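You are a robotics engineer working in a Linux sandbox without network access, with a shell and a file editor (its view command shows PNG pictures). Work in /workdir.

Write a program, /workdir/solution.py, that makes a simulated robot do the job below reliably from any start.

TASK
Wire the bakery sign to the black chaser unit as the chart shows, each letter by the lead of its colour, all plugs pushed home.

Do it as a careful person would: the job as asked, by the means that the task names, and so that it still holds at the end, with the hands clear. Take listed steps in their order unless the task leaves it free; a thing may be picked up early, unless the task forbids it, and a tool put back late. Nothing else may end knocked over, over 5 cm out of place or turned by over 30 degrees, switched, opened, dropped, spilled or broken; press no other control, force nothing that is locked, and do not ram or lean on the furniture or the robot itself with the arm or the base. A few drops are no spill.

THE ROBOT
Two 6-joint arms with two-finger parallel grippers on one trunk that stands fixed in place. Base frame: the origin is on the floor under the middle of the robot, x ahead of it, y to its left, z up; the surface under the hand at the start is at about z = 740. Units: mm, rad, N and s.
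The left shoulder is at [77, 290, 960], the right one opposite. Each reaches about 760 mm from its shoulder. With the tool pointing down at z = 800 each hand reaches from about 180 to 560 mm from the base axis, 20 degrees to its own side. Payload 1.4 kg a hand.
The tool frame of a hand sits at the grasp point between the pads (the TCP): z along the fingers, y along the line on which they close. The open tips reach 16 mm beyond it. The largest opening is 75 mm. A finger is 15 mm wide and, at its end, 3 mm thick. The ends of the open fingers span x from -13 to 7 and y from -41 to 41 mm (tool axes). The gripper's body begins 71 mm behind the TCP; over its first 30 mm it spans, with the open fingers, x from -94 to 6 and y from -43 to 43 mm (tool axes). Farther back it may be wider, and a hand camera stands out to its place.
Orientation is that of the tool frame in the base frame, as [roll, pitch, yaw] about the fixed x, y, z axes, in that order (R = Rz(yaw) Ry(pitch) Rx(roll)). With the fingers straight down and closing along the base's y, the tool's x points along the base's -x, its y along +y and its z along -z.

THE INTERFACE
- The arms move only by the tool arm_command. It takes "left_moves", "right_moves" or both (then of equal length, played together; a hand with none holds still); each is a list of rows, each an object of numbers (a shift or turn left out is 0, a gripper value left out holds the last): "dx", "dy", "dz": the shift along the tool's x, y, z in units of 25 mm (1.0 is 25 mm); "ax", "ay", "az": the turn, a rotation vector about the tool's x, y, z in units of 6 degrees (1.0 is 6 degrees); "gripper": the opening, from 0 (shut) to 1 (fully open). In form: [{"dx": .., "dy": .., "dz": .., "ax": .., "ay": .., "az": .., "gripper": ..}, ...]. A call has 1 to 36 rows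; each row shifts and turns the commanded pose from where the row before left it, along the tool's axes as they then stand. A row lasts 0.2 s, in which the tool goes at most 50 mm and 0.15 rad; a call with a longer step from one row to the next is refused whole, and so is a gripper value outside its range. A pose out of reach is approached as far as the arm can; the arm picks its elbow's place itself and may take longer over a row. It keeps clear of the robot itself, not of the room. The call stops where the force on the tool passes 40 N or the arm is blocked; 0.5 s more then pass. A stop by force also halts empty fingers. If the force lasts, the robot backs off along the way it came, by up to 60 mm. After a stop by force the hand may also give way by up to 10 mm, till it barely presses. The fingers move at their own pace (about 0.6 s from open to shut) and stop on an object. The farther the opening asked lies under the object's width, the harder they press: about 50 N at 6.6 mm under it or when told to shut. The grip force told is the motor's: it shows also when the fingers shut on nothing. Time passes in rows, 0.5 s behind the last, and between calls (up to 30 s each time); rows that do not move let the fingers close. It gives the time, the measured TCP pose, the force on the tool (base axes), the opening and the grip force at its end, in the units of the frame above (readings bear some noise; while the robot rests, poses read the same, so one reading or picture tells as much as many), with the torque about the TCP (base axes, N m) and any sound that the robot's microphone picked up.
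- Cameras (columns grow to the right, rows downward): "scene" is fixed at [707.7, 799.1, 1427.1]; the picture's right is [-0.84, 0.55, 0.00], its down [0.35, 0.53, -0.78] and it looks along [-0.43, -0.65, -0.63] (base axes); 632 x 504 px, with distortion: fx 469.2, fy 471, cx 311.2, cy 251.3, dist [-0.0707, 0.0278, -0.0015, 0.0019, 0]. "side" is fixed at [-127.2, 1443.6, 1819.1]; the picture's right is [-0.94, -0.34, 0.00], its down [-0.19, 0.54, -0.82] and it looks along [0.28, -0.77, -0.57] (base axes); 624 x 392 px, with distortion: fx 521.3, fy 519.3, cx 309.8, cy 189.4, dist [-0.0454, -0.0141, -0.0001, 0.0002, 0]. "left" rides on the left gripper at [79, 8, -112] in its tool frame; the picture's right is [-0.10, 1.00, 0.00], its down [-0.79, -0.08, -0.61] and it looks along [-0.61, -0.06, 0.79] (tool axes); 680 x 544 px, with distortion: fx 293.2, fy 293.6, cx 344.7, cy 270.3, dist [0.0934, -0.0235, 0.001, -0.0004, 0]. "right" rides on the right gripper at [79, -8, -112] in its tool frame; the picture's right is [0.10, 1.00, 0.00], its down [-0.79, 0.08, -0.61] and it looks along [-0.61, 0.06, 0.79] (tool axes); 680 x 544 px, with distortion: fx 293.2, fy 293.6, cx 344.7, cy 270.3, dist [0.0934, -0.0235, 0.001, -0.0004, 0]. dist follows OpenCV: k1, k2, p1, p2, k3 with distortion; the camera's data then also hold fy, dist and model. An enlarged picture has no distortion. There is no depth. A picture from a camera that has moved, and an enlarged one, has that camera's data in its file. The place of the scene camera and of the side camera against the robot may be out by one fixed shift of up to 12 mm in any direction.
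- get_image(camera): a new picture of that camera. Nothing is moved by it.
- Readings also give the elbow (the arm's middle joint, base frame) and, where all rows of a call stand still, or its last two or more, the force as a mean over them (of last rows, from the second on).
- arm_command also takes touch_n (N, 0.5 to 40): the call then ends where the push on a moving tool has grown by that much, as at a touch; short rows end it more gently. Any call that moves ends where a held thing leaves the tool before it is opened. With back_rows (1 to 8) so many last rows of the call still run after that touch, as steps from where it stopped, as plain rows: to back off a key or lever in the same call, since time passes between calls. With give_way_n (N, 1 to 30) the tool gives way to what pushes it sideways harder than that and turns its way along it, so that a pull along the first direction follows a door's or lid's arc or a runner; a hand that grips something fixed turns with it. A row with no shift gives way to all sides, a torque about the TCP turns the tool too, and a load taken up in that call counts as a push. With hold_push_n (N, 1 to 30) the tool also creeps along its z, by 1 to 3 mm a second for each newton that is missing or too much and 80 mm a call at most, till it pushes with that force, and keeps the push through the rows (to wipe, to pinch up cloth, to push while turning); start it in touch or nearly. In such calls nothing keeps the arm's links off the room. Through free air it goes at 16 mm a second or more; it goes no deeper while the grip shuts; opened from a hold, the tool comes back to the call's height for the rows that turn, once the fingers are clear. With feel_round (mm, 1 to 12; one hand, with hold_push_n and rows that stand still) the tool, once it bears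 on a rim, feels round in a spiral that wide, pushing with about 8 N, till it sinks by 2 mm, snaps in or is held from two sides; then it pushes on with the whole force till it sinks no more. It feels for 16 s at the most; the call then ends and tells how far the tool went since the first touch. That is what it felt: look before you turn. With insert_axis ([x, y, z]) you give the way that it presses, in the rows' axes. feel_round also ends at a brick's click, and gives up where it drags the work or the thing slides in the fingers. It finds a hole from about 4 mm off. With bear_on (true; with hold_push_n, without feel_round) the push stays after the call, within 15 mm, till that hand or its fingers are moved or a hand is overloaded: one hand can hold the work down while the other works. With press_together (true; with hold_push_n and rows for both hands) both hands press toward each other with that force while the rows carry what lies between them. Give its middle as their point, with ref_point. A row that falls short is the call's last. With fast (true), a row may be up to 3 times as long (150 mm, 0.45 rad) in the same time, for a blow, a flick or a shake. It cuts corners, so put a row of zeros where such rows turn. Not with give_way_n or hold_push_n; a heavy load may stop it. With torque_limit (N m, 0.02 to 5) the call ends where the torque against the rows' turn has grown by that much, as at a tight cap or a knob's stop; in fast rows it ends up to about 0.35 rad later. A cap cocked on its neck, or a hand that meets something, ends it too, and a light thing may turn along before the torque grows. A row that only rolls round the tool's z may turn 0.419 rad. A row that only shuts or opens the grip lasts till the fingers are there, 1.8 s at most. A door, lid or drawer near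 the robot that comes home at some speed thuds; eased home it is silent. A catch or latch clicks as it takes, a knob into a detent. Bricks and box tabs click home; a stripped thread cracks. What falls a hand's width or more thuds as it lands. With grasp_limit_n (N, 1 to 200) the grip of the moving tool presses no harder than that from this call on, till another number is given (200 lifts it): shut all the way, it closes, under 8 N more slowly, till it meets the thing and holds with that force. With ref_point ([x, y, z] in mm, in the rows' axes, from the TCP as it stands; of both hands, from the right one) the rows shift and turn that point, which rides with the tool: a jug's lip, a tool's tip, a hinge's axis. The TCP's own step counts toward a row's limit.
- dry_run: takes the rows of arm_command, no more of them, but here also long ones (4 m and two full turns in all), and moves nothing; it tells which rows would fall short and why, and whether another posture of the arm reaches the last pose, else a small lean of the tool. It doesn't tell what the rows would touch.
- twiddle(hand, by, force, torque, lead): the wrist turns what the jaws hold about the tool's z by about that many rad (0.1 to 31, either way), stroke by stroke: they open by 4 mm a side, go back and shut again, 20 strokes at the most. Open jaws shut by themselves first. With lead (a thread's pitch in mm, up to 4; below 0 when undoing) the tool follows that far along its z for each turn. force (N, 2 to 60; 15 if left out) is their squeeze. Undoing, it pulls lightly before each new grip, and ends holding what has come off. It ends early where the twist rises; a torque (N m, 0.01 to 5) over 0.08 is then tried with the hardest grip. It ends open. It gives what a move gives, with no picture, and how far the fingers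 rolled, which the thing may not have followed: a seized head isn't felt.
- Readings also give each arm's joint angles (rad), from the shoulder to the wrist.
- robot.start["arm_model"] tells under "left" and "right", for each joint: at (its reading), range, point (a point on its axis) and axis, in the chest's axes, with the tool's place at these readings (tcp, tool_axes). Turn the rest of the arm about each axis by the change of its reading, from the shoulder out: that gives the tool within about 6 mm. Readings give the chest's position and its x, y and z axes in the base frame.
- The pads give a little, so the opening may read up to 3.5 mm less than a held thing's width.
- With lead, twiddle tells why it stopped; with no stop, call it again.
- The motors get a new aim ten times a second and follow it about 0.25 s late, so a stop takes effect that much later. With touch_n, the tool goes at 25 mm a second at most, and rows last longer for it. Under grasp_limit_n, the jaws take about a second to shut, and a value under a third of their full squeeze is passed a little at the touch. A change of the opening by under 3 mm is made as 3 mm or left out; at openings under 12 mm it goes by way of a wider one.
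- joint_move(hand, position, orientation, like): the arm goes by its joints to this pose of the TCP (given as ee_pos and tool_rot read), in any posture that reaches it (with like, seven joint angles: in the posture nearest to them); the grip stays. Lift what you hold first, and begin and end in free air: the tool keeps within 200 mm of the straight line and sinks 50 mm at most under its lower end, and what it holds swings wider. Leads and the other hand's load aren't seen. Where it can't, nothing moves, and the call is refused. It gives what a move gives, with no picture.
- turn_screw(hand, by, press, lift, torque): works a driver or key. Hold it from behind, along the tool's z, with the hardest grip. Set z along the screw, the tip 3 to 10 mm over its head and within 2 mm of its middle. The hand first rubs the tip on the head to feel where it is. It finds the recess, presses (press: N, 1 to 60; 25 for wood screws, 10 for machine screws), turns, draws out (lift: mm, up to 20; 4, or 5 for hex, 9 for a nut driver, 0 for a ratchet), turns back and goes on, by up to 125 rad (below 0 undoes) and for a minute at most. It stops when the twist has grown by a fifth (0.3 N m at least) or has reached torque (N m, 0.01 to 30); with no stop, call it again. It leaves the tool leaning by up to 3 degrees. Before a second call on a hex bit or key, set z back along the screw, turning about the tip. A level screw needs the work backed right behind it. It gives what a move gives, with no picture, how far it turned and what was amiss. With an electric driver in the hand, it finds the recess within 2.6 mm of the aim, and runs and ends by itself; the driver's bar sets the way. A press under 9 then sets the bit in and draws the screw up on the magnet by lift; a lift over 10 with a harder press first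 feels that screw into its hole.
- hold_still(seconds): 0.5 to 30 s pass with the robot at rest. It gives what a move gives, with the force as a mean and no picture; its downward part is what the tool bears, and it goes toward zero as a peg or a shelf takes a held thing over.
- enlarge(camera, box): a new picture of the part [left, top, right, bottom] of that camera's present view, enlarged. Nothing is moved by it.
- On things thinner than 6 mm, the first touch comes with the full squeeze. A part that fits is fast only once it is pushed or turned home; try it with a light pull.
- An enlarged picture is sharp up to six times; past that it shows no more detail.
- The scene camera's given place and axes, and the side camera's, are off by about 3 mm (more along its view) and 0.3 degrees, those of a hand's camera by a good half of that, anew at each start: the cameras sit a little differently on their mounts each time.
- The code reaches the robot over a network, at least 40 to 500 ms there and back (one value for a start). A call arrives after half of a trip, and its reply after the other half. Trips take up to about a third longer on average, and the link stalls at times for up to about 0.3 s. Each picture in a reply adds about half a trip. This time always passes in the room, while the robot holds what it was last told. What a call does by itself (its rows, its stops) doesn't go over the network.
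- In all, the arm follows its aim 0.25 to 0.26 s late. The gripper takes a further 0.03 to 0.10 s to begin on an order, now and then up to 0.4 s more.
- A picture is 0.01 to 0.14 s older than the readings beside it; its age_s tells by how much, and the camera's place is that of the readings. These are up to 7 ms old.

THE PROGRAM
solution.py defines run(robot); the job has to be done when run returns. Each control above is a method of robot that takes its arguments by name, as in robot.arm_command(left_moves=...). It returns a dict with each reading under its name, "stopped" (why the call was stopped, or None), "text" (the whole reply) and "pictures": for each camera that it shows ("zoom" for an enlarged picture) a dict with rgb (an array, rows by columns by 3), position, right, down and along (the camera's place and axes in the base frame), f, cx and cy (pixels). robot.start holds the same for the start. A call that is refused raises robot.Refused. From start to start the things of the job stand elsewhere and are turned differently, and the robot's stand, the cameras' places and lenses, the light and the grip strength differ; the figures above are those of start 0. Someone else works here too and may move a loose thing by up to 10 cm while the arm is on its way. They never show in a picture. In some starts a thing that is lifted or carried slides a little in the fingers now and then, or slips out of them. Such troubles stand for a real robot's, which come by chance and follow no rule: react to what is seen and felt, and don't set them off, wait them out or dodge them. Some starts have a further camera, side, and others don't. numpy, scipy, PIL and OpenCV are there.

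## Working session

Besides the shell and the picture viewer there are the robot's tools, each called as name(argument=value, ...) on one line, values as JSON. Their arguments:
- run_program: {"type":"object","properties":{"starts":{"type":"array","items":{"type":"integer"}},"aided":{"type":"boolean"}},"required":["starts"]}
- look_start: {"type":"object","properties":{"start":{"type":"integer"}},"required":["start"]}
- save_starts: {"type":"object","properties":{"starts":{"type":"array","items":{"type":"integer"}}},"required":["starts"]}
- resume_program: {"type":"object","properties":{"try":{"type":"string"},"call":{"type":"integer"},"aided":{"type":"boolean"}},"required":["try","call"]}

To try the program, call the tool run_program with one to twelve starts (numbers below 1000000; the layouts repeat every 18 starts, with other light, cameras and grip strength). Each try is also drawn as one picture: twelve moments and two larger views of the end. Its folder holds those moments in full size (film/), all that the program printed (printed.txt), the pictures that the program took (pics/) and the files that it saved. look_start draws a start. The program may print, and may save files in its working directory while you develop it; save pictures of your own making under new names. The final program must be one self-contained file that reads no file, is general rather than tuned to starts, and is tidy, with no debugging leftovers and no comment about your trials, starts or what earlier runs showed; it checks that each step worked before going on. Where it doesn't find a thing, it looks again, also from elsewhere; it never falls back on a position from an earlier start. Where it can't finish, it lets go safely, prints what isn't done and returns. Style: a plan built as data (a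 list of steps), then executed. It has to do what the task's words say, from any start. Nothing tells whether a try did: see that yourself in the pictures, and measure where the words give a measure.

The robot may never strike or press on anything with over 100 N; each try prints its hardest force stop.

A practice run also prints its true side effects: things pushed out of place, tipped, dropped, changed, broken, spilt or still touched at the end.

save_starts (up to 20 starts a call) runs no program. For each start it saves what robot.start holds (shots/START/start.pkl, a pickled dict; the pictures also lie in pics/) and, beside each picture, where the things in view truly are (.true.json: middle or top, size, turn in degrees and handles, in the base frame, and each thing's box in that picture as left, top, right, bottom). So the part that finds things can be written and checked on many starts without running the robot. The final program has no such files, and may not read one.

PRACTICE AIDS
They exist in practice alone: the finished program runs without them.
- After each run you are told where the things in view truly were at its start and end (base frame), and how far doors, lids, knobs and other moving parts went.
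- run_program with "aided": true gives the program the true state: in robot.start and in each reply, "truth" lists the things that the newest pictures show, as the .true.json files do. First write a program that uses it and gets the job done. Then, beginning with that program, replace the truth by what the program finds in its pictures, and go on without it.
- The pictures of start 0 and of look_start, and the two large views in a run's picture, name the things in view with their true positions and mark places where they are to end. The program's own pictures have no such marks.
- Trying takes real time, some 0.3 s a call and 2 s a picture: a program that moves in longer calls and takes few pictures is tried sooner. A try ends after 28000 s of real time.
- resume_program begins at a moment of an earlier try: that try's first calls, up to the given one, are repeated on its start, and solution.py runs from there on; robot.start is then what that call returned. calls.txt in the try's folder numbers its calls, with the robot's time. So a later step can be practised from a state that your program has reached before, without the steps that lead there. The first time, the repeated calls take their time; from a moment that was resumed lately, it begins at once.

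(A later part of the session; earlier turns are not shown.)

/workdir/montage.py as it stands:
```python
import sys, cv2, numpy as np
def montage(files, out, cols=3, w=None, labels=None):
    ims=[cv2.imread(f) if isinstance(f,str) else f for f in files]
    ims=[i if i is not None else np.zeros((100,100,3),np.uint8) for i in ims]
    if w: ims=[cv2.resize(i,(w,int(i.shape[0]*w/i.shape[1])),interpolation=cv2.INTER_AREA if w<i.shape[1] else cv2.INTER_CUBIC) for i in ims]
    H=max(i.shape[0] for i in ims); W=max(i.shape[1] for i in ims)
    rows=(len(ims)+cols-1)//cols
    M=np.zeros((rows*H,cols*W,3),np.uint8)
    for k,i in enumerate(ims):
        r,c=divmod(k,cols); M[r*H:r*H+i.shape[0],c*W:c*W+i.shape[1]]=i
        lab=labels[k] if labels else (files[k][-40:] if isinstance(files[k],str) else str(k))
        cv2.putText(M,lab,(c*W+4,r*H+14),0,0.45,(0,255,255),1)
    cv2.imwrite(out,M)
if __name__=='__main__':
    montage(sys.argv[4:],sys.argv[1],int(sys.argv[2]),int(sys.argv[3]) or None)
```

```bash
cd /workdir && ls -R runs/002_start0 | head -70; cat runs/002_start0/printed.txt | cut -c1-400; cat runs/002_start0/calls.txt | cut -c1-200
```

```text
runs/002_start0:
calls.txt
film
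film.png
log.pkl
pics
printed.txt
solution.py

runs/002_start0/film:
00_0s.png
01_0s.png
02_5s.png
03_5s.png
04_11s.png
05_11s.png
06_17s.png
07_17s.png
08_21s.png
09_21s.png
10_25s.png
11_25s.png

runs/002_start0/pics:
000_left.json
000_left.png
000_right.json
000_right.png
000_scene.json
000_scene.png
000_side.json
000_side.png
020_left.json
020_left.png
021_zoom.json
021_zoom.png
024_left.json
024_left.png
025_zoom.json
025_zoom.png
027_left.json
027_left.png
029_left.json
029_left.png
030_zoom.json
030_zoom.png
031_scene.json
031_scene.png
032_side.json
032_side.png
035_left.json
035_left.png
036_zoom.json
036_zoom.png
['Refused', 'start']
go right [ 300. -330.  960.] 8 err [-0.7 -0.2  1.5] [-0.09  0.17 -0.21] pics [] real 1.3 t 2.2 None [-0.2, 1.3, -0.4]
time: 2.2
left_ee_pos: [310.7, 128.5, 967.2]
left_tool_rot: [3.14, 0.009, 3.142]
left_ft_force: [0.2, 0.6, 0.0]
left_moment: [-0.01, 0.01, 0.0]
left_grip_width: 74.9
left_grasp_force: 0.0
left_joint angles: [0.531, 0.257, 0.0, 1.583, 1.293, 1.576, 0.531]
left_elbow: [135.0, 256.1, 1214.9]
right_ee_pos: [299.3, -330.2, 961.5]
right_tool_rot: [-3.14, -0.003, 3.138]
right_ft_force: [-0.2, 1.3, -0.4]
right_moment: [-0.05, 0.06, -0.07]
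right_grip_width: 74.9
right_grasp_force: 0.0
right_joint angles: [-0.106, 0.056, 0.0, 1.841, 1.248, 1.573, -0.101]
right_elbow: [93.9, -304.1, 1223.9]
right joints allow a turn about the tool's z of: [2.269, -2.094]
chest position: [-0.0, -0.0, 960.1]
chest axes: [[1.0, 0.0, 0.0], [0.0, 1.0, 0.0], [0.0, 0.0, 1.0]]
[299.2, -330.2, 961.6] [-3.14, -0.003, 3.138]
[299.1, -330.2, 961.5] [-3.14, -0.003, 3.138]
dy [299.8, -330.0, 961.3] [-3.14, -0.002, 3.138]
dy [299.8, -329.0, 961.2] [-3.14, -0.002, 3.141]
dy [299.9, -328.7, 961.2] [-3.14, -0.002, 3.14]
dy [298.8, -328.1, 960.1] [-3.14, -0.005, -3.142]
dy [299.1, -326.7, 960.4] [-3.14, -0.005, -3.142]
dy [299.1, -325.4, 960.0] [-3.14, -0.005, -3.142]
-dy [299.1, -325.4, 960.0] [-3.14, -0.005, -3.142]
-dy [299.1, -325.8, 959.9] [-3.14, -0.005, 3.14]
-dy [298.9, -326.1, 960.1] [-3.14, -0.005, 3.14]
-dy [298.8, -326.8, 960.1] [-3.14, -0.005, 3.138]
-dy [298.9, -328.1, 960.4] [-3.14, -0.005, 3.138]
-dy [298.9, -328.5, 960.4] [-3.14, -0.005, 3.138]
{'stopped': None, 'text': 'right hand would fall short: row 1 (row 1: joint 4 at its end (1 is at the shoulder); short by 231.0 mm and 0.0 rad; no clear posture reaches the last pose from here)', 'right hand would fall short': 'row 1 (row 1: joint 4 at its end (1 is at the shoulder); short by 231.0 mm and 0.0 rad; no clear posture reaches the last pose from here)', 'truth': [{'name': 'green jumper
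go left [330.  20. 900.] 6 err [-3.1  2.7  2.1] [ 0.21 -0.11 -0.21] pics [] real 1.2 t 14.7 None [-4.4, 4.2, -0.1]
look left 0.9 ['stopped', 'text', 'taken', 'truth', 'pictures']
taken
zoom left [200, 60, 500, 300] 0.7 ['stopped', 'text', '2.32 times; it has an f, cx and cy of its own', 'truth', 'pictures'] {'position': array([ 247.2,   29.9, 1013.9]), 'right': array([0.1012, 0.9948, 0.0034]), 'down': array([ 0.7854, -0.0821,  0.6136]), 'along': array([ 0.6108, -0.0595, -0.7896]), 'f': 679.8, 'cx': 328.2, 'cy': 472.9, 'age_s': 0.081, 'rgb': (545, 680, 3)}
2.32 times; it has an f, cx and cy of its own
go left [400.  20. 900.] 6 err [-0.5  0.3 -5.2] [-0.03  1.01  0.59] pics [] real 1.3 t 16.8 None [5.5, -6.1, 0.5]
look left 1.3 ['stopped', 'text', 'taken', 'truth', 'pictures']
zoom left [100, 20, 600, 320] 0.8 ['stopped', 'text', '1.43 times; it has an f, cx and cy of its own', 'truth', 'pictures'] {'position': array([275.1,  26.3, 954.1]), 'right': array([0.0759, 0.996 , 0.0473]), 'down': array([ 0.3924, -0.0734,  0.9169]), 'along': array([ 0.9167, -0.051 , -0.3963]), 'f': 419.9, 'cx': 332.9, 'cy': 372.0, 'age_s': 0.089, 'rgb': (545, 680, 3)}
1.43 times; it has an f, cx and cy of its own
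go left [ 400.   20. 1000.] 5 err [ 2.4 -1.9 -3.8] [0.12 0.68 0.13] pics [] real 1.1 t 18.5 None [2.2, -3.2, 0.4]
look left 0.8 ['stopped', 'text', 'taken', 'truth', 'pictures']
go left [480.  90. 800.] 10 err [-2.9 -2.9 13.9] [-0.87 -0.43 -0.3 ] pics [] real 1.6 t 21.2 None [-10.7, 1.9, 4.8]
look left 0.9 ['stopped', 'text', 'taken', 'truth', 'pictures']
zoom left [250, 150, 450, 300] 0.9 ['stopped', 'text', '3.44 times; it has an f, cx and cy of its own', 'truth', 'pictures'] {'position': array([351.5,  95.7, 869.8]), 'right': array([0.0886, 0.9954, 0.0351]), 'down': array([ 0.3664, -0.0653,  0.9282]), 'along': array([ 0.9262, -0.0694, -0.3706]), 'f': 1008.2, 'cx': 322.0, 'cy': 425.3, 'age_s': 0.079, 'rgb': (545, 680, 3)}
3.44 times; it has an f, cx and cy of its own
look scene 0.9 ['stopped', 'text', 'taken', 'truth', 'pictures']
look side 0.5 ['stopped', 'text', 'taken', 'truth', 'pictures']
go left [400. 250. 850.] 8 err [-4.7 -1.2 -7.5] [ 0.49  0.97 -0.04] pics [] real 1.7 t 23.7 None [-2.1, -1.6, -1.8]
go left [345. 290. 790.] 4 err [-2.8  0.9 -2.7] [ 0.49  0.69 -0.09] pics [] real 1.0 t 25.1 None [4.9, -1.4, 0.9]
look left 0.8 ['stopped', 'text', 'taken', 'truth', 'pictures']
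zoom left [250, 150, 450, 330] 0.6 ['stopped', 'text', '3.07 times; it has an f, cx and cy of its own', 'truth', 'pictures'] {'position': array([263.9, 297.5, 900.1]), 'right': array([0.0991, 0.9951, 0.0073]), 'down': array([ 0.7937, -0.0835,  0.6025]), 'along': array([ 0.6001, -0.0539, -0.7981]), 'f': 898.8, 'cx': 324.1, 'cy': 363.2, 'age_s': 0.071, 'rgb': (545, 680, 3)}
3.07 times; it has an f, cx and cy of its own
1 2.2 s arm_command
2 2.9 s arm_command
3 3.7 s arm_command
4 4.5 s arm_command
5 5.2 s arm_command
6 6.0 s arm_command
7 6.8 s arm_command
8 7.5 s arm_command
9 8.3 s arm_command
10 9.1 s arm_command
11 9.8 s arm_command
12 10.6 s arm_command
13 11.4 s arm_command
14 12.1 s arm_command
15 12.9 s arm_command
16 12.9 s dry_run
17 14.7 s arm_command
18 14.8 s get_image
19 14.9 s enlarge
20 16.8 s arm_command
21 16.8 s get_image
22 16.9 s enlarge
23 18.5 s arm_command
24 18.6 s get_image
25 21.2 s arm_command
26 21.2 s get_image
27 21.3 s enlarge
28 21.4 s get_image
29 21.5 s get_image
30 23.7 s arm_command
31 25.1 s arm_command
32 25.1 s get_image
33 25.2 s enlarge
```

```bash
cd /workdir && P=runs/002_start0/pics; python3 montage.py v/a.png 3 0 $P/020_left.png $P/021_zoom.png $P/024_left.png $P/025_zoom.png $P/027_left.png $P/029_left.png;  python3 montage.py v/b.png 3 0 $P/030_zoom.png $P/031_scene.png $P/032_side.png $P/035_left.png $P/036_zoom.png
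```

```text
(no output)
```

View /workdir/v/a.png

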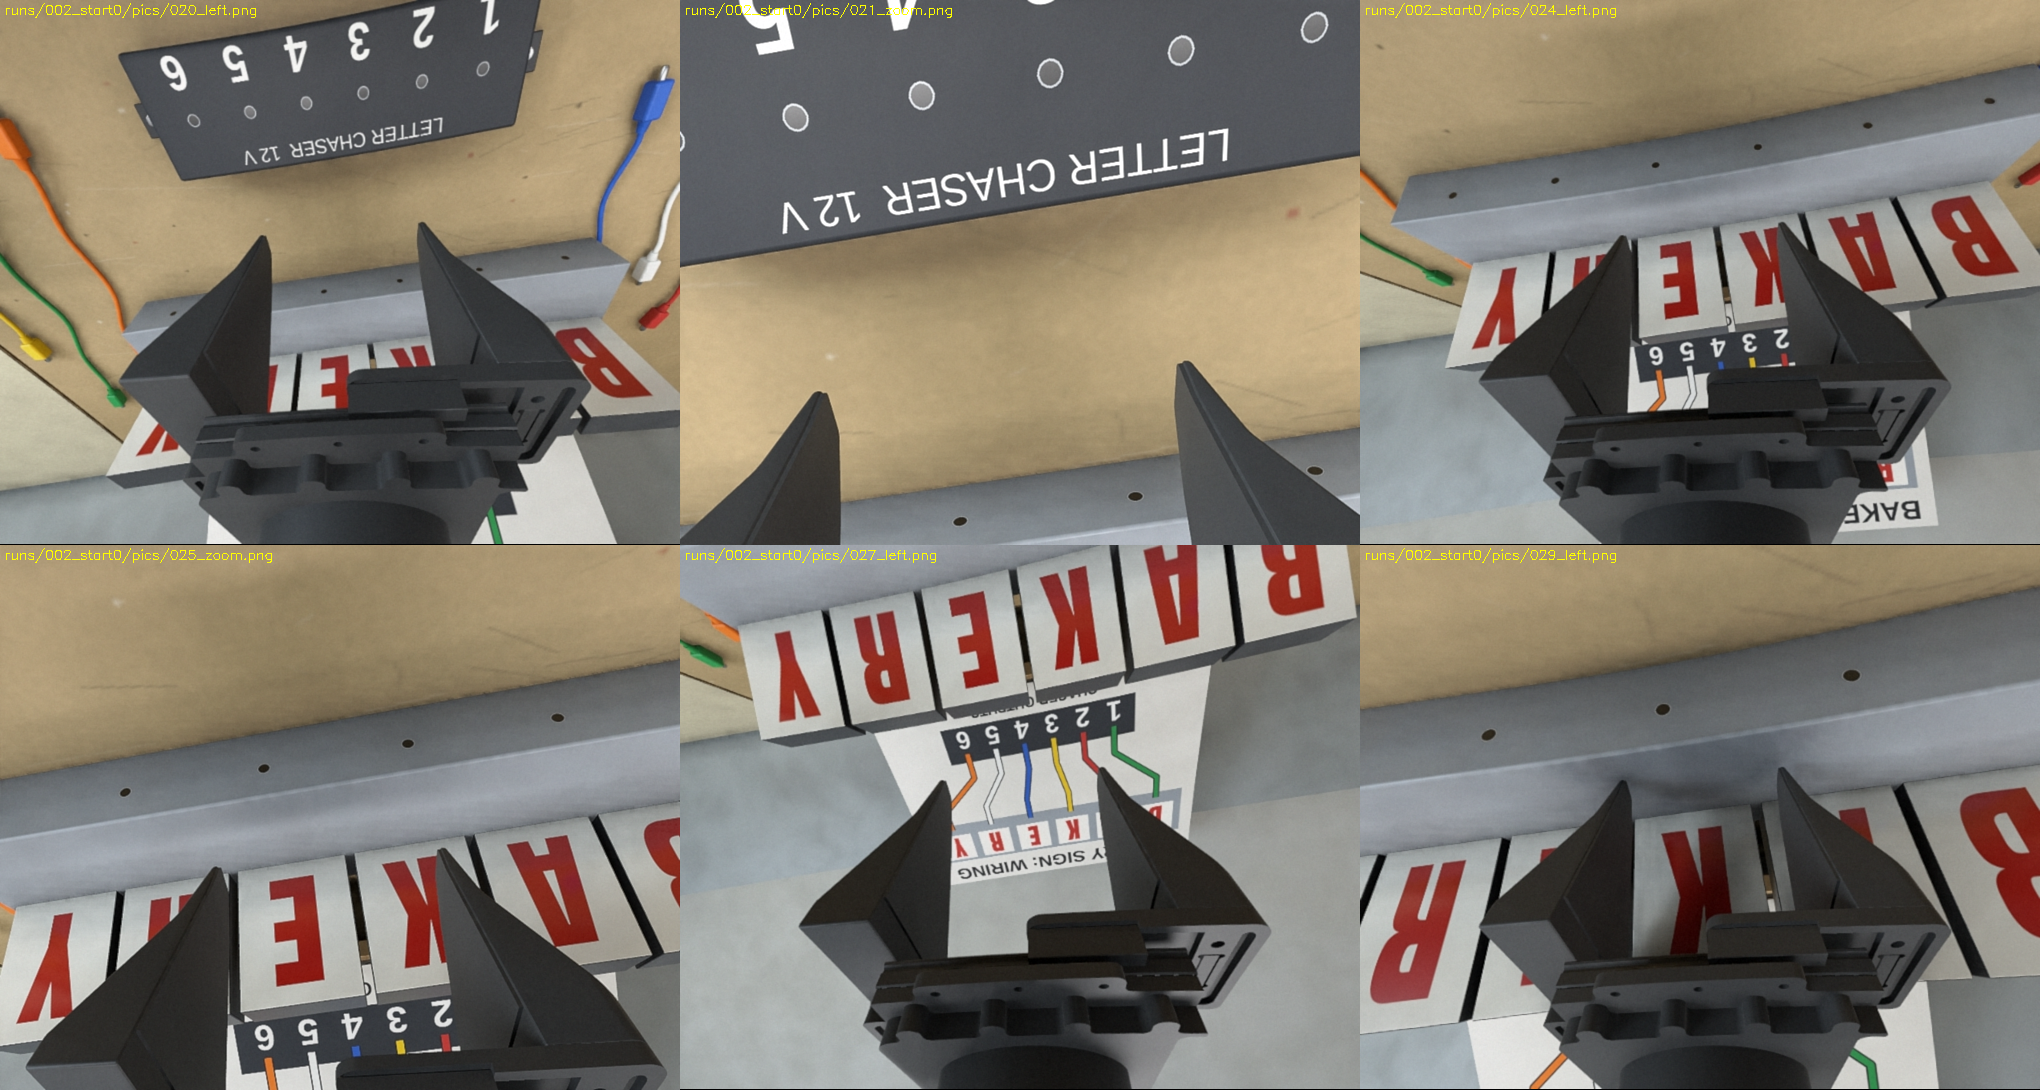

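View /workdir/v/b.png

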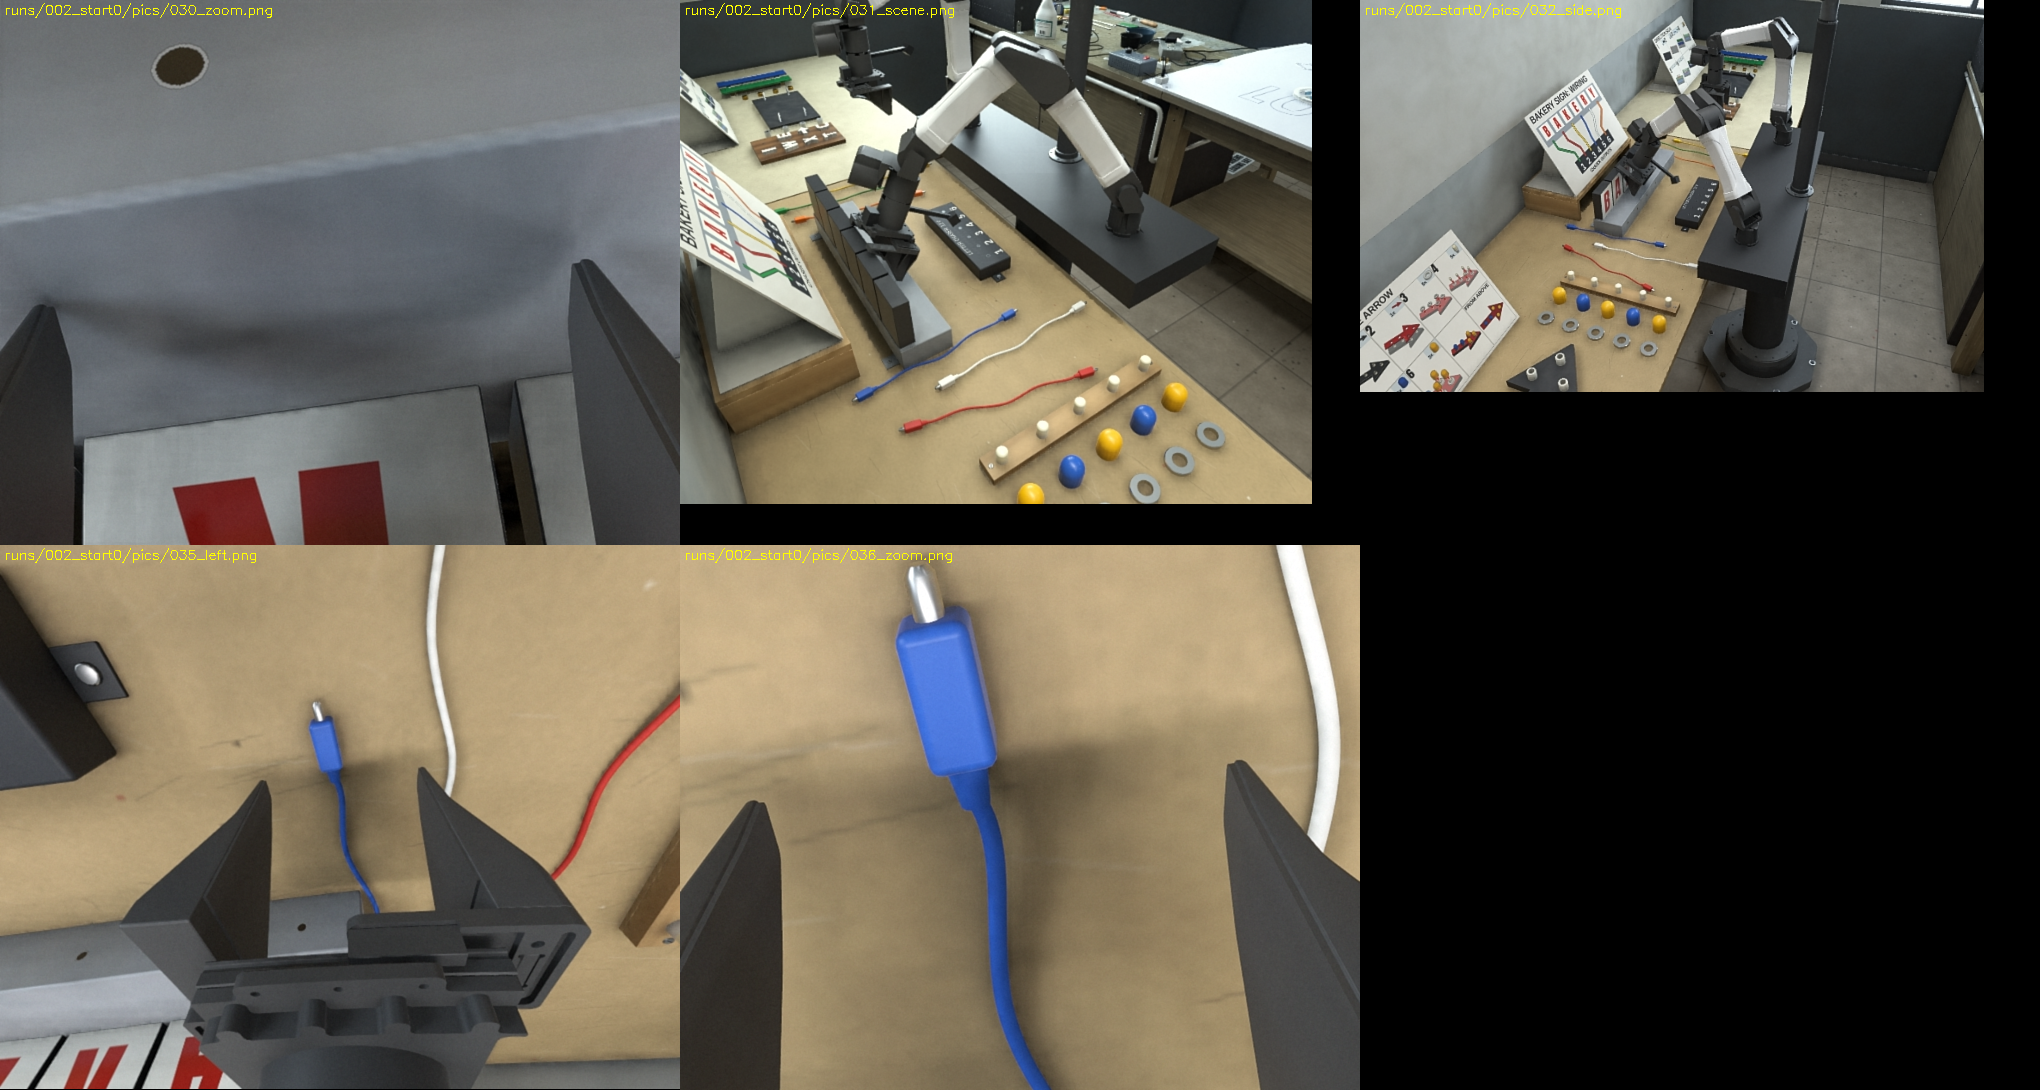

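```bash
cd /workdir && cat > lib0.py <<'EOF'
import time, pickle
import numpy as np
from scipy.spatial.transform import Rotation as Rot

def pose(r, h):
    return np.array(r[h+'_ee_pos'], float), Rot.from_euler('xyz', r[h+'_tool_rot']).as_matrix()

def tool(yaw, tilt, roll=0):
    return (Rot.from_euler('z', yaw, degrees=True) * Rot.from_euler('y', -tilt, degrees=True)* Rot.from_euler('x', roll, degrees=True)).as_matrix() @ np.diag([-1., 1, -1])

def rows(p0, R0, p1, R1, step=25, astep=0.1, grip=None):
    rv = Rot.from_matrix(R0.T @ R1).as_rotvec()
    n = max(1, int(np.ceil(max(np.linalg.norm(p1-p0)/step, np.linalg.norm(rv)/astep))))
    out = []
    for i in range(n):
        R = R0 @ Rot.from_rotvec(rv*i/n).as_matrix()
        d = R.T @ (p1-p0)/n/25
        a = np.degrees(rv/n)/6
        row = dict(dx=d[0], dy=d[1], dz=d[2], ax=a[0], ay=a[1], az=a[2])
        if grip is not None: row['gripper'] = grip
        out.append({k: float(v) for k, v in row.items()})
    return out

class Bot:
    def __init__(s, robot):
        s.robot = robot; s.r = robot.start; s.log = []
        s.cmd = {h: pose(s.r, h) for h in ('left', 'right')}
    def go(s, h, p, R, opts={}, **k):
        p = np.array(p, float)
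        rw = rows(*s.cmd[h], p, R, **k)
        for i in range(0, len(rw), 34):
            r = s.robot.arm_command(**{h+'_moves': rw[i:i+34]+([{}] if i+34 >= len(rw) and not opts else [])}, **opts)
        s.cmd[h] = (p, R); s.r = r
        q, Q = pose(r, h)
        print('go', h, p, len(rw), 'err', np.round(q-p, 1), np.round(np.degrees(Rot.from_matrix(Q@R.T).as_rotvec()), 2), 't', r['time'], r['stopped'], r[h+'_ft_force'], r[h+'_joint angles'], r[h+'_grip_width'])
        return r
    def look(s, c, tag=''):
        r = s.robot.get_image(camera=c)
        s.log.append(dict(cam=c, tag=tag, pic=r['pictures'][c], r={k: v for k, v in s.r.items() if k not in ('pictures', 'text')}, truth=r.get('truth'), cmd=dict(s.cmd)))
        return r['pictures'][c]
    def zoom(s, c, box, tag=''):
        r = s.robot.enlarge(camera=c, box=box)
        s.log.append(dict(cam=c, zoom=box, tag=tag, pic=r['pictures']['zoom'], r={k: v for k, v in s.r.items() if k not in ('pictures', 'text')}, truth=r.get('truth'), cmd=dict(s.cmd)))
        return r['pictures']['zoom']
    def save(s):
        pickle.dump(dict(log=s.log, start=s.robot.start), open('log.pkl', 'wb'))
EOF
cat lib0.py > solution.py; cat >> solution.py <<'EOF'

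def run(robot):
    b = Bot(robot)
    b.go('left', [280, 380, 980], tool(0, 0))
    b.go('right', [280, -380, 980], tool(0, 0))
    b.look('scene'); b.look('side')
    for h, s in (('left', 1), ('right', -1)):
        P = [(300, 300, 980, 0, 0, 0), (300, 300, 980, -30, 0, 0), (300, 200, 980, -20, 0, 0), (280, 100, 980, 0, 0, 0), (280, 0, 960, 0, 0, 0), (280, 0, 960, -30, 0, 0),
             (280, 0, 900, 0, 0, 0), (280, 0, 850, 0, 0, 0), (300, 0, 850, 0, 20, 0), (320, 0, 850, 0, 40, 0), (320, 0, 850, 0, 55, 0), (320, 0, 850, -40, 45, 0), (320, 60, 850, -30, 20, 0),
             (380, 100, 880, 0, 15, 0), (380, 0, 880, 0, 15, 0), (380, -80, 880, 0, 25, 0), (400, -80, 860, -20, 30, 0), (420, 60, 830, 0, 30, 0), (400, 150, 860, -30, 10, 0),
             (330, 200, 900, -60, 0, 0), (300, 200, 900, -60, -20, 0), (300, 250, 880, -80, 20, 0), (300, 150, 900, 0, 0, -20), (300, 150, 900, 0, 0, 20), (300, 150, 950, 30, 0, 0), (280, 100, 980, 0, 0, 0), (300, 300, 980, 0, 0, 0)]
        for x, y, z, yaw, tilt, roll in P:
            b.go(h, [x, s*y, z], tool(s*yaw, tilt, s*roll))
            b.look(h)
        b.go(h, [280, s*380, 980], tool(0, 0))
    b.save()
EOF
```

```text
(no output)
```

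run_program(starts=[0,4,7], aided=true)

```text
start 0: the program ran to its end; ended at 117 s after 114 calls; force stops 0; side effects: none; picture: runs/003_start0/film.png
truly, at the start (base frame, mm): green jumper lead middle [465.0, -312.0, 743.0]; green barrel plug middle [313.0, -290.0, 746.0], turned -98.0 degrees; green barrel plug middle [616.0, -333.0, 746.0], turned -98.0 degrees; red jumper lead middle [444.0, 435.0, 743.0]; red barrel plug middle [296.0, 472.0, 746.0], turned -104.0 degrees; red barrel plug middle [593.0, 399.0, 746.0], turned -104.0 degrees; yellow jumper lead middle [346.0, -350.0, 743.0]; yellow barrel plug middle [193.0, -341.0, 746.0], turned -93.0 degrees; yellow barrel plug middle [499.0, -359.0, 746.0], turned -93.0 degrees; blue jumper lead middle [483.0, 293.0, 743.0]; blue barrel plug middle [330.0, 286.0, 746.0], turned -87.0 degrees; blue barrel plug middle [636.0, 302.0, 746.0], turned -87.0 degrees; white jumper lead middle [355.0, 350.0, 743.0]; white barrel plug middle [202.0, 345.0, 746.0], turned -88.0 degrees; white barrel plug middle [508.0, 356.0, 746.0], turned -88.0 degrees; orange jumper lead middle [431.0, -240.0, 743.0]
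truly, at the end (base frame, mm): green jumper lead middle [465.0, -312.0, 743.0]; green barrel plug middle [313.0, -290.0, 746.0], turned -98.0 degrees; green barrel plug middle [616.0, -333.0, 746.0], turned -98.0 degrees; red jumper lead middle [444.0, 435.0, 743.0]; red barrel plug middle [296.0, 472.0, 746.0], turned -104.0 degrees; red barrel plug middle [593.0, 399.0, 746.0], turned -104.0 degrees; yellow jumper lead middle [346.0, -350.0, 743.0]; yellow barrel plug middle [193.0, -341.0, 746.0], turned -93.0 degrees; yellow barrel plug middle [499.0, -359.0, 746.0], turned -93.0 degrees; blue jumper lead middle [483.0, 293.0, 743.0]; blue barrel plug middle [330.0, 286.0, 746.0], turned -87.0 degrees; blue barrel plug middle [636.0, 302.0, 746.0], turned -87.0 degrees; white jumper lead middle [355.0, 350.0, 743.0]; white barrel plug middle [202.0, 345.0, 746.0], turned -88.0 degrees; white barrel plug middle [508.0, 356.0, 746.0], turned -88.0 degrees; orange jumper lead middle [431.0, -240.0, 743.0]
.234, 0.0, 2.241, -0.002, 1.599, 0.187] 74.9
go right [320. -60. 850.] 5 err [-0.9 -1.6  0.6] [-0.12  7.84  0.32] t 84.7 None [-5.3, -2.7, 0.0] [0.709, 0.356, 0.0, 1.922, 0.625, 1.548, 0.194] 74.9
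go right [ 380. -100.  880.] 6 err [ 1.2  1.3 -7.5] [0.33 8.01 0.68] t 86.7 None [-4.1, -2.2, -1.0] [0.527, 0.511, 0.0, 1.597, 0.923, 1.625, 0.511] 74.9
go right [380.   0. 880.] 4 err [ 1.1  0.1 -6. ] [0.7  8.12 0.23] t 88.4 None [-6.1, -5.5, -1.6] [0.712, 0.744, 0.0, 1.211, 1.087, 1.639, 0.705] 74.9
go right [380.  80. 880.] 4 err [ 0.9 -0.2 -3.9] [0.67 8.33 0.35] t 90.0 None [-4.9, -5.9, -1.7] [0.874, 0.892, 0.0, 0.942, 1.11, 1.785, 0.85] 74.9
go right [400.  80. 860.] 4 err [ -2.1   0.8 -18.1] [-0.75  8.94 -0.2 ] t 91.7 None [4.6, 5.6, -0.6] [0.852, 0.841, 0.0, 1.183, 0.768, 1.716, 0.49] 74.9
go right [420. -60. 830.] 6 err [ -6.8   2.7 -17. ] [-0.39  9.37  0.44] t 93.8 None [4.1, 3.3, -1.7] [0.628, 0.614, 0.0, 1.696, 0.539, 1.782, 0.588] 74.9
go right [ 400. -150.  860.] 7 err [  0.2  -0.4 -11.4] [-0.33  7.76 -0.11] t 96.0 None [-4.2, -0.5, -0.1] [0.398, 0.593, 0.0, 1.574, 0.927, 1.503, -0.117] 74.9
go right [ 330. -200.  900.] 6 err [10.9  1.4 -4.5] [ 0.23  8.51 -0.36] t 98.1 None [7.4, 2.2, 0.2] [0.4, 0.407, 0.0, 1.696, 1.175, 1.51, -0.644] 74.9
go right [ 300. -200.  900.] 4 err [6.6 0.  3.5] [ 0.54  8.28 -0.12] t 99.8 None [-4.0, -4.0, -0.6] [0.527, 0.545, 0.0, 1.595, 1.424, 1.665, -0.52] 74.9
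go right [ 300. -250.  880.] 8 err [4.  0.7 2.8] [-0.55  8.83  0.02] t 102.2 None [4.2, 0.9, 0.7] [0.138, 0.077, 0.0, 2.128, 0.979, 1.227, -1.239] 74.9
go right [ 300. -150.  900.] 15 err [ 6.6 -3.   2.2] [-0.38  8.08  0.23] t 106.1 None [-3.0, -1.6, -0.4] [0.284, 0.276, 0.0, 1.894, 1.007, 1.203, 0.298] 74.9
go right [ 300. -150.  900.] 7 err [ 7.8 -0.6  4.8] [0.58 8.31 0.28] t 108.3 None [-4.7, -3.8, -0.9] [0.579, 0.527, 0.0, 1.539, 1.381, 1.778, 0.581] 74.9
go right [ 300. -150.  950.] 7 err [14.7 -0.6  0. ] [-0.51  8.99  0.9 ] t 110.6 None [1.9, 1.3, -0.1] [0.386, 0.325, 0.0, 1.6, 1.365, 1.52, 0.89] 74.9
go right [ 280. -100.  980.] 6 err [21.9 -3.2  4.7] [ 0.13  8.02 -0.5 ] t 112.7 None [-5.5, -3.5, -4.1] [0.565, 0.398, 0.0, 1.36, 1.501, 1.494, 0.571] 74.9
go right [ 300. -300.  980.] 9 err [18.9  2.4  1.2] [ 0.21  9.28 -0.11] t 115.3 None [0.2, 0.7, -1.1] [0.005, 0.264, 0.0, 1.562, 1.478, 1.566, 0.007] 74.9
go right [ 280. -380.  980.] 4 err [21.5  3.4  2.9] [ 0.38  9.11 -0.12] t 117.0 None [4.4, 0.1, 1.9] [-0.244, 0.23, 0.0, 1.595, 1.471, 1.602, -0.241] 74.9

start 4: the program ran to its end; ended at 163 s after 114 calls; force stops 0; side effects: none; picture: runs/003_start4/film.png
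truly, at the start (base frame, mm): green jumper lead middle [456.0, -256.0, 743.0]; green barrel plug middle [305.0, -241.0, 746.0], turned -89.0 degrees; green barrel plug middle [597.0, -309.0, 753.0], turned -121.0 degrees; red jumper lead middle [551.0, 431.0, 743.0]; red barrel plug middle [400.0, 404.0, 746.0], turned -80.0 degrees; red barrel plug middle [701.0, 461.0, 746.0], turned -79.0 degrees; yellow jumper lead middle [476.0, -326.0, 743.0]; yellow barrel plug middle [323.0, -326.0, 746.0], turned -90.0 degrees; yellow barrel plug middle [629.0, -324.0, 746.0], turned -90.0 degrees; blue jumper lead middle [552.0, 335.0, 743.0]; blue barrel plug middle [407.0, 287.0, 746.0], turned -71.0 degrees; blue barrel plug middle [697.0, 385.0, 746.0], turned -71.0 degrees; white jumper lead middle [452.0, 396.0, 743.0]; white barrel plug middle [299.0, 396.0, 746.0], turned -93.0 degrees; white barrel plug middle [605.0, 404.0, 746.0], turned -89.0 degrees; orange jumper lead middle [553.0, -220.0, 743.0]
truly, at the end (base frame, mm): green jumper lead middle [456.0, -256.0, 743.0]; green barrel plug middle [305.0, -241.0, 746.0], turned -89.0 degrees; green barrel plug middle [597.0, -309.0, 753.0], turned -121.0 degrees; red jumper lead middle [551.0, 431.0, 743.0]; red barrel plug middle [400.0, 404.0, 746.0], turned -80.0 degrees; red barrel plug middle [701.0, 461.0, 746.0], turned -79.0 degrees; yellow jumper lead middle [476.0, -326.0, 743.0]; yellow barrel plug middle [323.0, -326.0, 746.0], turned -90.0 degrees; yellow barrel plug middle [629.0, -324.0, 746.0], turned -90.0 degrees; blue jumper lead middle [552.0, 335.0, 743.0]; blue barrel plug middle [407.0, 287.0, 746.0], turned -71.0 degrees; blue barrel plug middle [697.0, 385.0, 746.0], turned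 -71.0 degrees; white jumper lead middle [452.0, 396.0, 743.0]; white barrel plug middle [299.0, 396.0, 746.0], turned -93.0 degrees; white barrel plug middle [605.0, 404.0, 746.0], turned -89.0 degrees; orange jumper lead middle [553.0, -220.0, 743.0]
2.239, -0.005, 1.602, 0.187] 74.9
go right [320. -60. 850.] 5 err [-1.2 -0.9  1.4] [0.11 7.77 0.37] t 118.3 None [-5.2, -3.1, 0.7] [0.71, 0.353, 0.0, 1.923, 0.623, 1.546, 0.195] 74.9
go right [ 380. -100.  880.] 6 err [ 1.9  1.  -6.9] [0.34 8.18 0.45] t 121.1 None [-3.9, -2.3, -0.6] [0.524, 0.517, 0.0, 1.587, 0.932, 1.623, 0.515] 74.9
go right [380.   0. 880.] 4 err [ 3.2  0.3 -5.8] [0.59 8.41 0.2 ] t 123.6 None [-6.1, -5.5, -1.0] [0.71, 0.757, 0.0, 1.189, 1.103, 1.639, 0.705] 74.9
go right [380.  80. 880.] 4 err [ 2.7 -0.8 -4.4] [0.44 8.27 0.44] t 126.1 None [-5.1, -6.6, -1.3] [0.873, 0.897, 0.0, 0.93, 1.115, 1.785, 0.845] 74.9
go right [400.  80. 860.] 4 err [ -0.6   0.  -16.9] [-0.79  8.8  -0.59] t 128.5 None [4.7, 6.0, -0.4] [0.85, 0.843, 0.0, 1.176, 0.775, 1.719, 0.494] 74.9
go right [420. -60. 830.] 6 err [ -5.2  -0.8 -20. ] [-0.61  9.2   0.46] t 131.4 None [4.5, 3.5, -0.6] [0.62, 0.616, 0.0, 1.709, 0.522, 1.784, 0.578] 74.9
go right [ 400. -150.  860.] 7 err [-0.1 -1.5 -9.7] [-0.09  8.08 -0.47] t 134.4 None [-7.2, -2.0, -1.0] [0.393, 0.593, 0.0, 1.569, 0.937, 1.497, -0.115] 74.9
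go right [ 330. -200.  900.] 6 err [ 8.9  0.2 -5.1] [ 0.46  8.39 -0.74] t 137.2 None [3.9, 0.7, 0.2] [0.396, 0.394, 0.0, 1.714, 1.166, 1.506, -0.642] 74.9
go right [ 300. -200.  900.] 4 err [ 6.2 -1.1  3. ] [0.82 8.25 0.2 ] t 139.6 None [-3.8, -3.6, -0.3] [0.525, 0.539, 0.0, 1.604, 1.417, 1.665, -0.529] 74.9
go right [ 300. -250.  880.] 8 err [ 4.8 -0.4  2.4] [-0.51  8.99 -0.04] t 142.9 None [3.7, 0.8, -0.4] [0.133, 0.082, 0.0, 2.124, 0.983, 1.227, -1.244] 74.9
go right [ 300. -150.  900.] 15 err [ 7.3 -3.8  2.5] [-0.09  8.19  0.03] t 147.6 None [-2.0, -1.6, -0.6] [0.279, 0.278, 0.0, 1.892, 1.009, 1.199, 0.297] 74.9
go right [ 300. -150.  900.] 7 err [ 6.7 -0.9  3.6] [0.87 8.31 0.14] t 150.6 None [-4.0, -3.9, -0.4] [0.578, 0.524, 0.0, 1.55, 1.372, 1.773, 0.581] 74.9
go right [ 300. -150.  950.] 7 err [15.2 -0.3 -0.2] [-0.7   8.85  0.66] t 153.6 None [4.2, 2.7, 1.1] [0.387, 0.325, 0.0, 1.599, 1.365, 1.525, 0.899] 74.9
go right [ 280. -100.  980.] 6 err [20.3 -2.4  4.7] [-0.04  8.08 -0.77] t 156.6 None [-4.3, -2.6, -1.8] [0.569, 0.396, 0.0, 1.363, 1.501, 1.494, 0.579] 74.9
go right [ 300. -300.  980.] 9 err [18.6  1.7  0.3] [ 0.11  9.   -0.21] t 160.1 None [3.0, 1.2, 0.6] [0.003, 0.257, 0.0, 1.573, 1.47, 1.567, 0.007] 74.9
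go right [ 280. -380.  980.] 4 err [19.9  1.5  2.3] [ 0.33  8.94 -0.12] t 162.5 None [3.3, 0.3, 0.7] [-0.253, 0.223, 0.0, 1.606, 1.464, 1.604, -0.246] 74.9

start 7: the program ran to its end; ended at 133 s after 114 calls; force stops 0; side effects: none; picture: runs/003_start7/film.png
truly, at the start (base frame, mm): green jumper lead middle [539.0, -375.0, 743.0]; green barrel plug middle [388.0, -387.0, 746.0], turned -95.0 degrees; green barrel plug middle [690.0, -354.0, 746.0], turned -89.0 degrees; red jumper lead middle [410.0, 342.0, 743.0]; red barrel plug middle [257.0, 357.0, 746.0], turned -95.0 degrees; red barrel plug middle [562.0, 329.0, 746.0], turned -95.0 degrees; yellow jumper lead middle [432.0, -449.0, 743.0]; yellow barrel plug middle [280.0, -426.0, 746.0], turned -98.0 degrees; yellow barrel plug middle [584.0, -471.0, 746.0], turned -98.0 degrees; blue jumper lead middle [403.0, 233.0, 743.0]; blue barrel plug middle [250.0, 236.0, 746.0], turned -93.0 degrees; blue barrel plug middle [556.0, 241.0, 746.0], turned -85.0 degrees; white jumper lead middle [495.0, 248.0, 743.0]; white barrel plug middle [350.0, 296.0, 746.0], turned -108.0 degrees; white barrel plug middle [641.0, 200.0, 746.0], turned -109.0 degrees; orange jumper lead middle [436.0, -361.0, 744.0]
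truly, at the end (base frame, mm): green jumper lead middle [539.0, -375.0, 743.0]; green barrel plug middle [388.0, -387.0, 746.0], turned -95.0 degrees; green barrel plug middle [690.0, -354.0, 746.0], turned -89.0 degrees; red jumper lead middle [410.0, 342.0, 743.0]; red barrel plug middle [257.0, 357.0, 746.0], turned -95.0 degrees; red barrel plug middle [562.0, 329.0, 746.0], turned -95.0 degrees; yellow jumper lead middle [432.0, -449.0, 743.0]; yellow barrel plug middle [280.0, -426.0, 746.0], turned -98.0 degrees; yellow barrel plug middle [584.0, -471.0, 746.0], turned -98.0 degrees; blue jumper lead middle [403.0, 233.0, 743.0]; blue barrel plug middle [250.0, 236.0, 746.0], turned -93.0 degrees; blue barrel plug middle [556.0, 241.0, 746.0], turned -85.0 degrees; white jumper lead middle [495.0, 248.0, 743.0]; white barrel plug middle [350.0, 296.0, 746.0], turned -108.0 degrees; white barrel plug middle [641.0, 200.0, 746.0], turned -109.0 degrees; orange jumper lead middle [436.0, -361.0, 744.0]
, 0.0, 2.248, -0.01, 1.597, 0.185] 75.0
go right [320. -60. 850.] 5 err [-1.1 -0.6  1.5] [-0.03  7.77  0.51] t 95.6 None [-3.7, -3.1, -0.1] [0.71, 0.354, 0.0, 1.918, 0.628, 1.546, 0.192] 75.0
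go right [ 380. -100.  880.] 6 err [ 2.2  0.8 -6.6] [0.44 7.9  0.7 ] t 98.0 None [-5.1, -2.3, -0.5] [0.524, 0.511, 0.0, 1.592, 0.927, 1.625, 0.51] 75.0
go right [380.   0. 880.] 4 err [ 2.6 -0.5 -5.3] [0.58 8.01 0.32] t 100.0 None [-5.5, -4.9, -0.8] [0.71, 0.747, 0.0, 1.203, 1.091, 1.642, 0.703] 75.0
go right [380.  80. 880.] 4 err [ 3.  -1.2 -4.9] [0.72 8.5  0.37] t 102.0 None [-3.6, -4.7, -2.0] [0.869, 0.894, 0.0, 0.939, 1.107, 1.78, 0.845] 75.0
go right [400.  80. 860.] 4 err [ -2.5  -0.9 -18.9] [-1.27  9.   -0.32] t 104.1 None [3.6, 5.3, 0.5] [0.852, 0.843, 0.0, 1.182, 0.778, 1.721, 0.49] 75.0
go right [420. -60. 830.] 6 err [ -7.   -0.7 -20.6] [-0.51  9.37  0.57] t 106.5 None [-0.5, -1.4, -1.0] [0.621, 0.614, 0.0, 1.714, 0.518, 1.78, 0.578] 75.0
go right [ 400. -150.  860.] 7 err [ 0.6  1.2 -9.3] [-0.29  7.46 -0.11] t 109.1 None [-5.1, -1.7, -0.3] [0.401, 0.588, 0.0, 1.573, 0.927, 1.503, -0.113] 75.0
go right [ 330. -200.  900.] 6 err [ 9.1  1.5 -4.6] [ 0.43  8.52 -0.24] t 111.5 None [4.7, 2.5, 0.2] [0.401, 0.398, 0.0, 1.707, 1.171, 1.506, -0.646] 75.0
go right [ 300. -200.  900.] 4 err [ 7.8 -1.   3.3] [0.61 8.07 0.07] t 113.4 None [-3.2, -2.9, 0.9] [0.524, 0.543, 0.0, 1.597, 1.421, 1.669, -0.525] 75.0
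go right [ 300. -250.  880.] 8 err [ 3.5 -0.3  2.3] [-0.72  9.09 -0.04] t 116.2 None [3.8, 1.1, 0.9] [0.136, 0.08, 0.0, 2.126, 0.984, 1.23, -1.243] 75.0
go right [ 300. -150.  900.] 15 err [ 6.3 -2.7  2.8] [-0.33  8.14  0.23] t 120.4 None [0.9, -0.8, -0.1] [0.284, 0.276, 0.0, 1.894, 1.007, 1.201, 0.298] 75.0
go right [ 300. -150.  900.] 7 err [ 8.  -0.3  3.8] [0.63 8.02 0.27] t 123.0 None [-3.2, -1.9, -1.4] [0.579, 0.525, 0.0, 1.546, 1.372, 1.778, 0.583] 75.0
go right [ 300. -150.  950.] 7 err [14.4 -1.8  0.1] [-0.56  9.1   0.73] t 125.6 None [4.1, 1.8, 0.7] [0.384, 0.323, 0.0, 1.6, 1.368, 1.522, 0.892] 75.0
go right [ 280. -100.  980.] 6 err [20.3 -3.6  4.5] [ 0.06  7.91 -0.44] t 127.9 None [-3.4, -2.9, -1.6] [0.567, 0.391, 0.0, 1.37, 1.497, 1.496, 0.571] 75.0
go right [ 300. -300.  980.] 9 err [18.3  1.7  0.7] [0.26 9.4  0.01] t 130.9 None [0.2, 1.5, -1.5] [0.002, 0.262, 0.0, 1.566, 1.477, 1.566, 0.002] 75.0
go right [ 280. -380.  980.] 4 err [20.1  0.9  2.5] [ 0.49  9.28 -0.06] t 133.1 None [0.8, 0.8, -0.6] [-0.253, 0.23, 0.0, 1.599, 1.473, 1.604, -0.251] 75.0
```

```bash
cd /workdir && head -30 runs/003_start0/printed.txt | cut -c1-200; ls -la runs/003_start0/log.pkl; df -h /workdir | tail -1
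```

```text
go left [280. 380. 980.] 11 err [ 0.3 -1.1  0.6] [ 0.61 -0.17  0.21] t 3.0 None [-3.2, -2.7, -1.8] [-0.284, 0.007, 0.0, 1.815, 1.312, 1.58, -0.281] 74.9
go right [ 280. -380.  980.] 10 err [-0.7  1.2 -1.8] [-0.38 -0.23 -0.21] t 5.8 None [-2.9, 1.3, -2.1] [-0.288, 0.003, 0.0, 1.827, 1.304, 1.576, -0.284] 74.9
go left [300. 300. 980.] 4 err [-0.6  3.7 -0.4] [ 0.32 -0.29  0.09] t 7.5 None [-3.3, 1.3, -2.6] [-0.01, 0.038, 0.0, 1.787, 1.311, 1.576, -0.009] 74.9
go left [300. 300. 980.] 6 err [2.  1.4 0.2] [ 0.02 -0.14  0.57] t 9.6 None [3.1, 0.0, 1.0] [0.072, 0.031, 0.0, 1.792, 1.314, 1.571, -0.442] 74.9
go left [300. 200. 980.] 4 err [-0.8 -0.6  0.1] [-0.4  -0.16 -0.2 ] t 11.2 None [-3.8, 3.1, -1.9] [0.389, 0.113, 0.0, 1.703, 1.318, 1.566, 0.037] 74.9
go left [280. 100. 980.] 5 err [-1.2  3.6  1. ] [-0.09 -0.11 -0.21] t 13.1 None [-2.6, 3.1, -1.7] [0.642, 0.211, 0.0, 1.587, 1.34, 1.571, 0.639] 74.9
go left [280.   0. 960.] 5 err [-0.8  1.7  3.5] [-0.44 -0.11 -0.32] t 15.0 None [-3.7, 5.2, -2.6] [0.846, 0.49, 0.0, 1.278, 1.367, 1.567, 0.843] 74.9
go left [280.   0. 960.] 6 err [1.2 1.9 2.9] [-0.38 -0.25  0.69] t 17.1 None [-3.0, 4.3, -1.2] [0.888, 0.552, 0.0, 1.187, 1.396, 1.569, 0.377] 74.9
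go left [280.   0. 900.] 6 err [-2.9 -1.1 -2.5] [ 0.61  0.57 -1.13] t 19.1 None [4.7, -6.2, 0.7] [0.857, 0.538, 0.0, 1.47, 1.148, 1.571, 0.838] 74.9
go left [280.   0. 850.] 2 err [-1.2 -2.9  7.2] [-0.78 -0.68 -0.73] t 20.4 None [-1.0, -0.6, 1.5] [0.857, 0.557, 0.0, 1.602, 0.963, 1.571, 0.845] 74.9
go left [300.   0. 850.] 4 err [-1.6  2.5 -4.1] [ 0.58  1.21 -0.06] t 22.1 None [2.2, -2.3, -0.6] [0.923, 0.443, 0.0, 1.813, 0.689, 1.836, 0.892] 74.9
go left [320.   0. 850.] 4 err [-0.6  1.2 -3.7] [0.33 0.81 0.6 ] t 23.7 None [3.1, -3.6, -0.4] [1.011, 0.36, 0.0, 2.021, 0.361, 2.143, 0.899] 74.9
go left [320.   0. 850.] 3 err [-0.3  1.3 -4.6] [0.44 9.39 0.31] t 24.8 None [2.0, -4.0, -1.4] [1.052, 0.347, 0.0, 2.096, 0.241, 2.246, 0.89] 74.9
go left [320.   0. 850.] 8 err [-2.9  0.3 -3.4] [0.41 8.89 0.17] t 27.2 None [0.1, -1.8, -2.9] [0.852, 0.232, 0.0, 2.239, 0.002, 1.599, 0.187] 74.9
go left [320.  60. 850.] 5 err [-0.9 -0.9  2.4] [-0.04  8.08 -0.68] t 29.1 None [-1.8, 0.5, -0.7] [0.712, 0.36, 0.0, 1.909, 0.635, 1.543, 0.194] 74.9
go left [380. 100. 880.] 6 err [ 1.6 -1.6 -6.7] [-0.68  8.01 -0.51] t 31.3 None [-1.2, 0.0, 0.2] [0.525, 0.51, 0.0, 1.593, 0.925, 1.621, 0.515] 74.9
go left [380.   0. 880.] 4 err [ 3.7 -0.  -3.6] [-0.76  8.12 -0.17] t 32.9 None [-4.6, 5.8, -0.1] [0.709, 0.75, 0.0, 1.192, 1.1, 1.639, 0.703] 74.9
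go left [380. -80. 880.] 4 err [ 4.3 -1.1 -4. ] [-0.66  8.1  -0.46] t 34.6 None [-5.7, 6.8, -1.0] [0.873, 0.904, 0.0, 0.916, 1.117, 1.785, 0.845] 74.9
go left [400. -80. 860.] 4 err [ -1.2  -0.1 -17.5] [0.77 8.63 0.13] t 36.3 None [4.2, -6.4, 0.7] [0.852, 0.84, 0.0, 1.187, 0.766, 1.719, 0.489] 74.9
go left [420.  60. 830.] 6 err [ -8.2  -1.4 -20.4] [ 0.41  9.2  -0.73] t 38.3 None [2.2, -2.1, -0.5] [0.628, 0.613, 0.0, 1.716, 0.517, 1.782, 0.581] 74.9
go left [400. 150. 860.] 7 err [-1.7  0.5 -9.5] [0.23 7.82 0.09] t 40.6 None [-3.3, 0.3, 0.3] [0.398, 0.585, 0.0, 1.581, 0.93, 1.501, -0.117] 74.9
go left [330. 200. 900.] 6 err [10.  -1.7 -6.7] [-0.35  8.83  0.37] t 42.7 None [4.5, -1.6, 0.1] [0.401, 0.408, 0.0, 1.703, 1.169, 1.504, -0.644] 74.9
go left [300. 200. 900.] 4 err [7.2 1.  4.1] [-0.63  8.11 -0.04] t 44.3 None [-4.3, 3.7, -0.6] [0.524, 0.541, 0.0, 1.597, 1.422, 1.667, -0.527] 74.9
go left [300. 250. 880.] 8 err [3.5 0.  0.6] [0.7  9.1  0.32] t 46.8 None [4.3, -1.0, -0.4] [0.136, 0.084, 0.0, 2.131, 0.974, 1.229, -1.236] 74.9
go left [300. 150. 900.] 15 err [7.8 2.8 2.2] [ 0.34  8.02 -0.34] t 50.6 None [-3.8, 1.0, -1.3] [0.283, 0.279, 0.0, 1.89, 1.007, 1.203, 0.297] 74.9
go left [300. 150. 900.] 7 err [6.3 0.9 4.1] [-0.76  8.19 -0.15] t 52.9 None [-3.2, 4.1, -1.5] [0.579, 0.52, 0.0, 1.552, 1.372, 1.775, 0.583] 74.9
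go left [300. 150. 950.] 7 err [14.5 -0.3 -0.8] [ 0.31  9.08 -0.72] t 55.1 None [7.7, -2.9, 1.6] [0.387, 0.326, 0.0, 1.602, 1.363, 1.518, 0.894] 74.9
go left [280. 100. 980.] 6 err [19.4  2.3  6.4] [0.16 7.91 0.59] t 57.2 None [-4.6, 3.7, -1.8] [0.572, 0.391, 0.0, 1.361, 1.504, 1.497, 0.578] 74.9
go left [300. 300. 980.] 9 err [18.4 -4.3  0.7] [-0.1   9.28  0.1 ] t 59.9 None [0.5, -1.4, 0.4] [0.012, 0.262, 0.0, 1.566, 1.475, 1.566, 0.014] 74.9
go left [280. 380. 980.] 4 err [20.  -4.   3.1] [-0.32  9.11  0.  ] t 61.5 None [4.2, 0.2, 1.8] [-0.244, 0.223, 0.0, 1.604, 1.47, 1.604, -0.241] 74.9
-rw-r--r-- 1 agent agent 65936851 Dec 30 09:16 runs/003_start0/log.pkl
/dev/vda        252G  1.8G   80G   3% /
```

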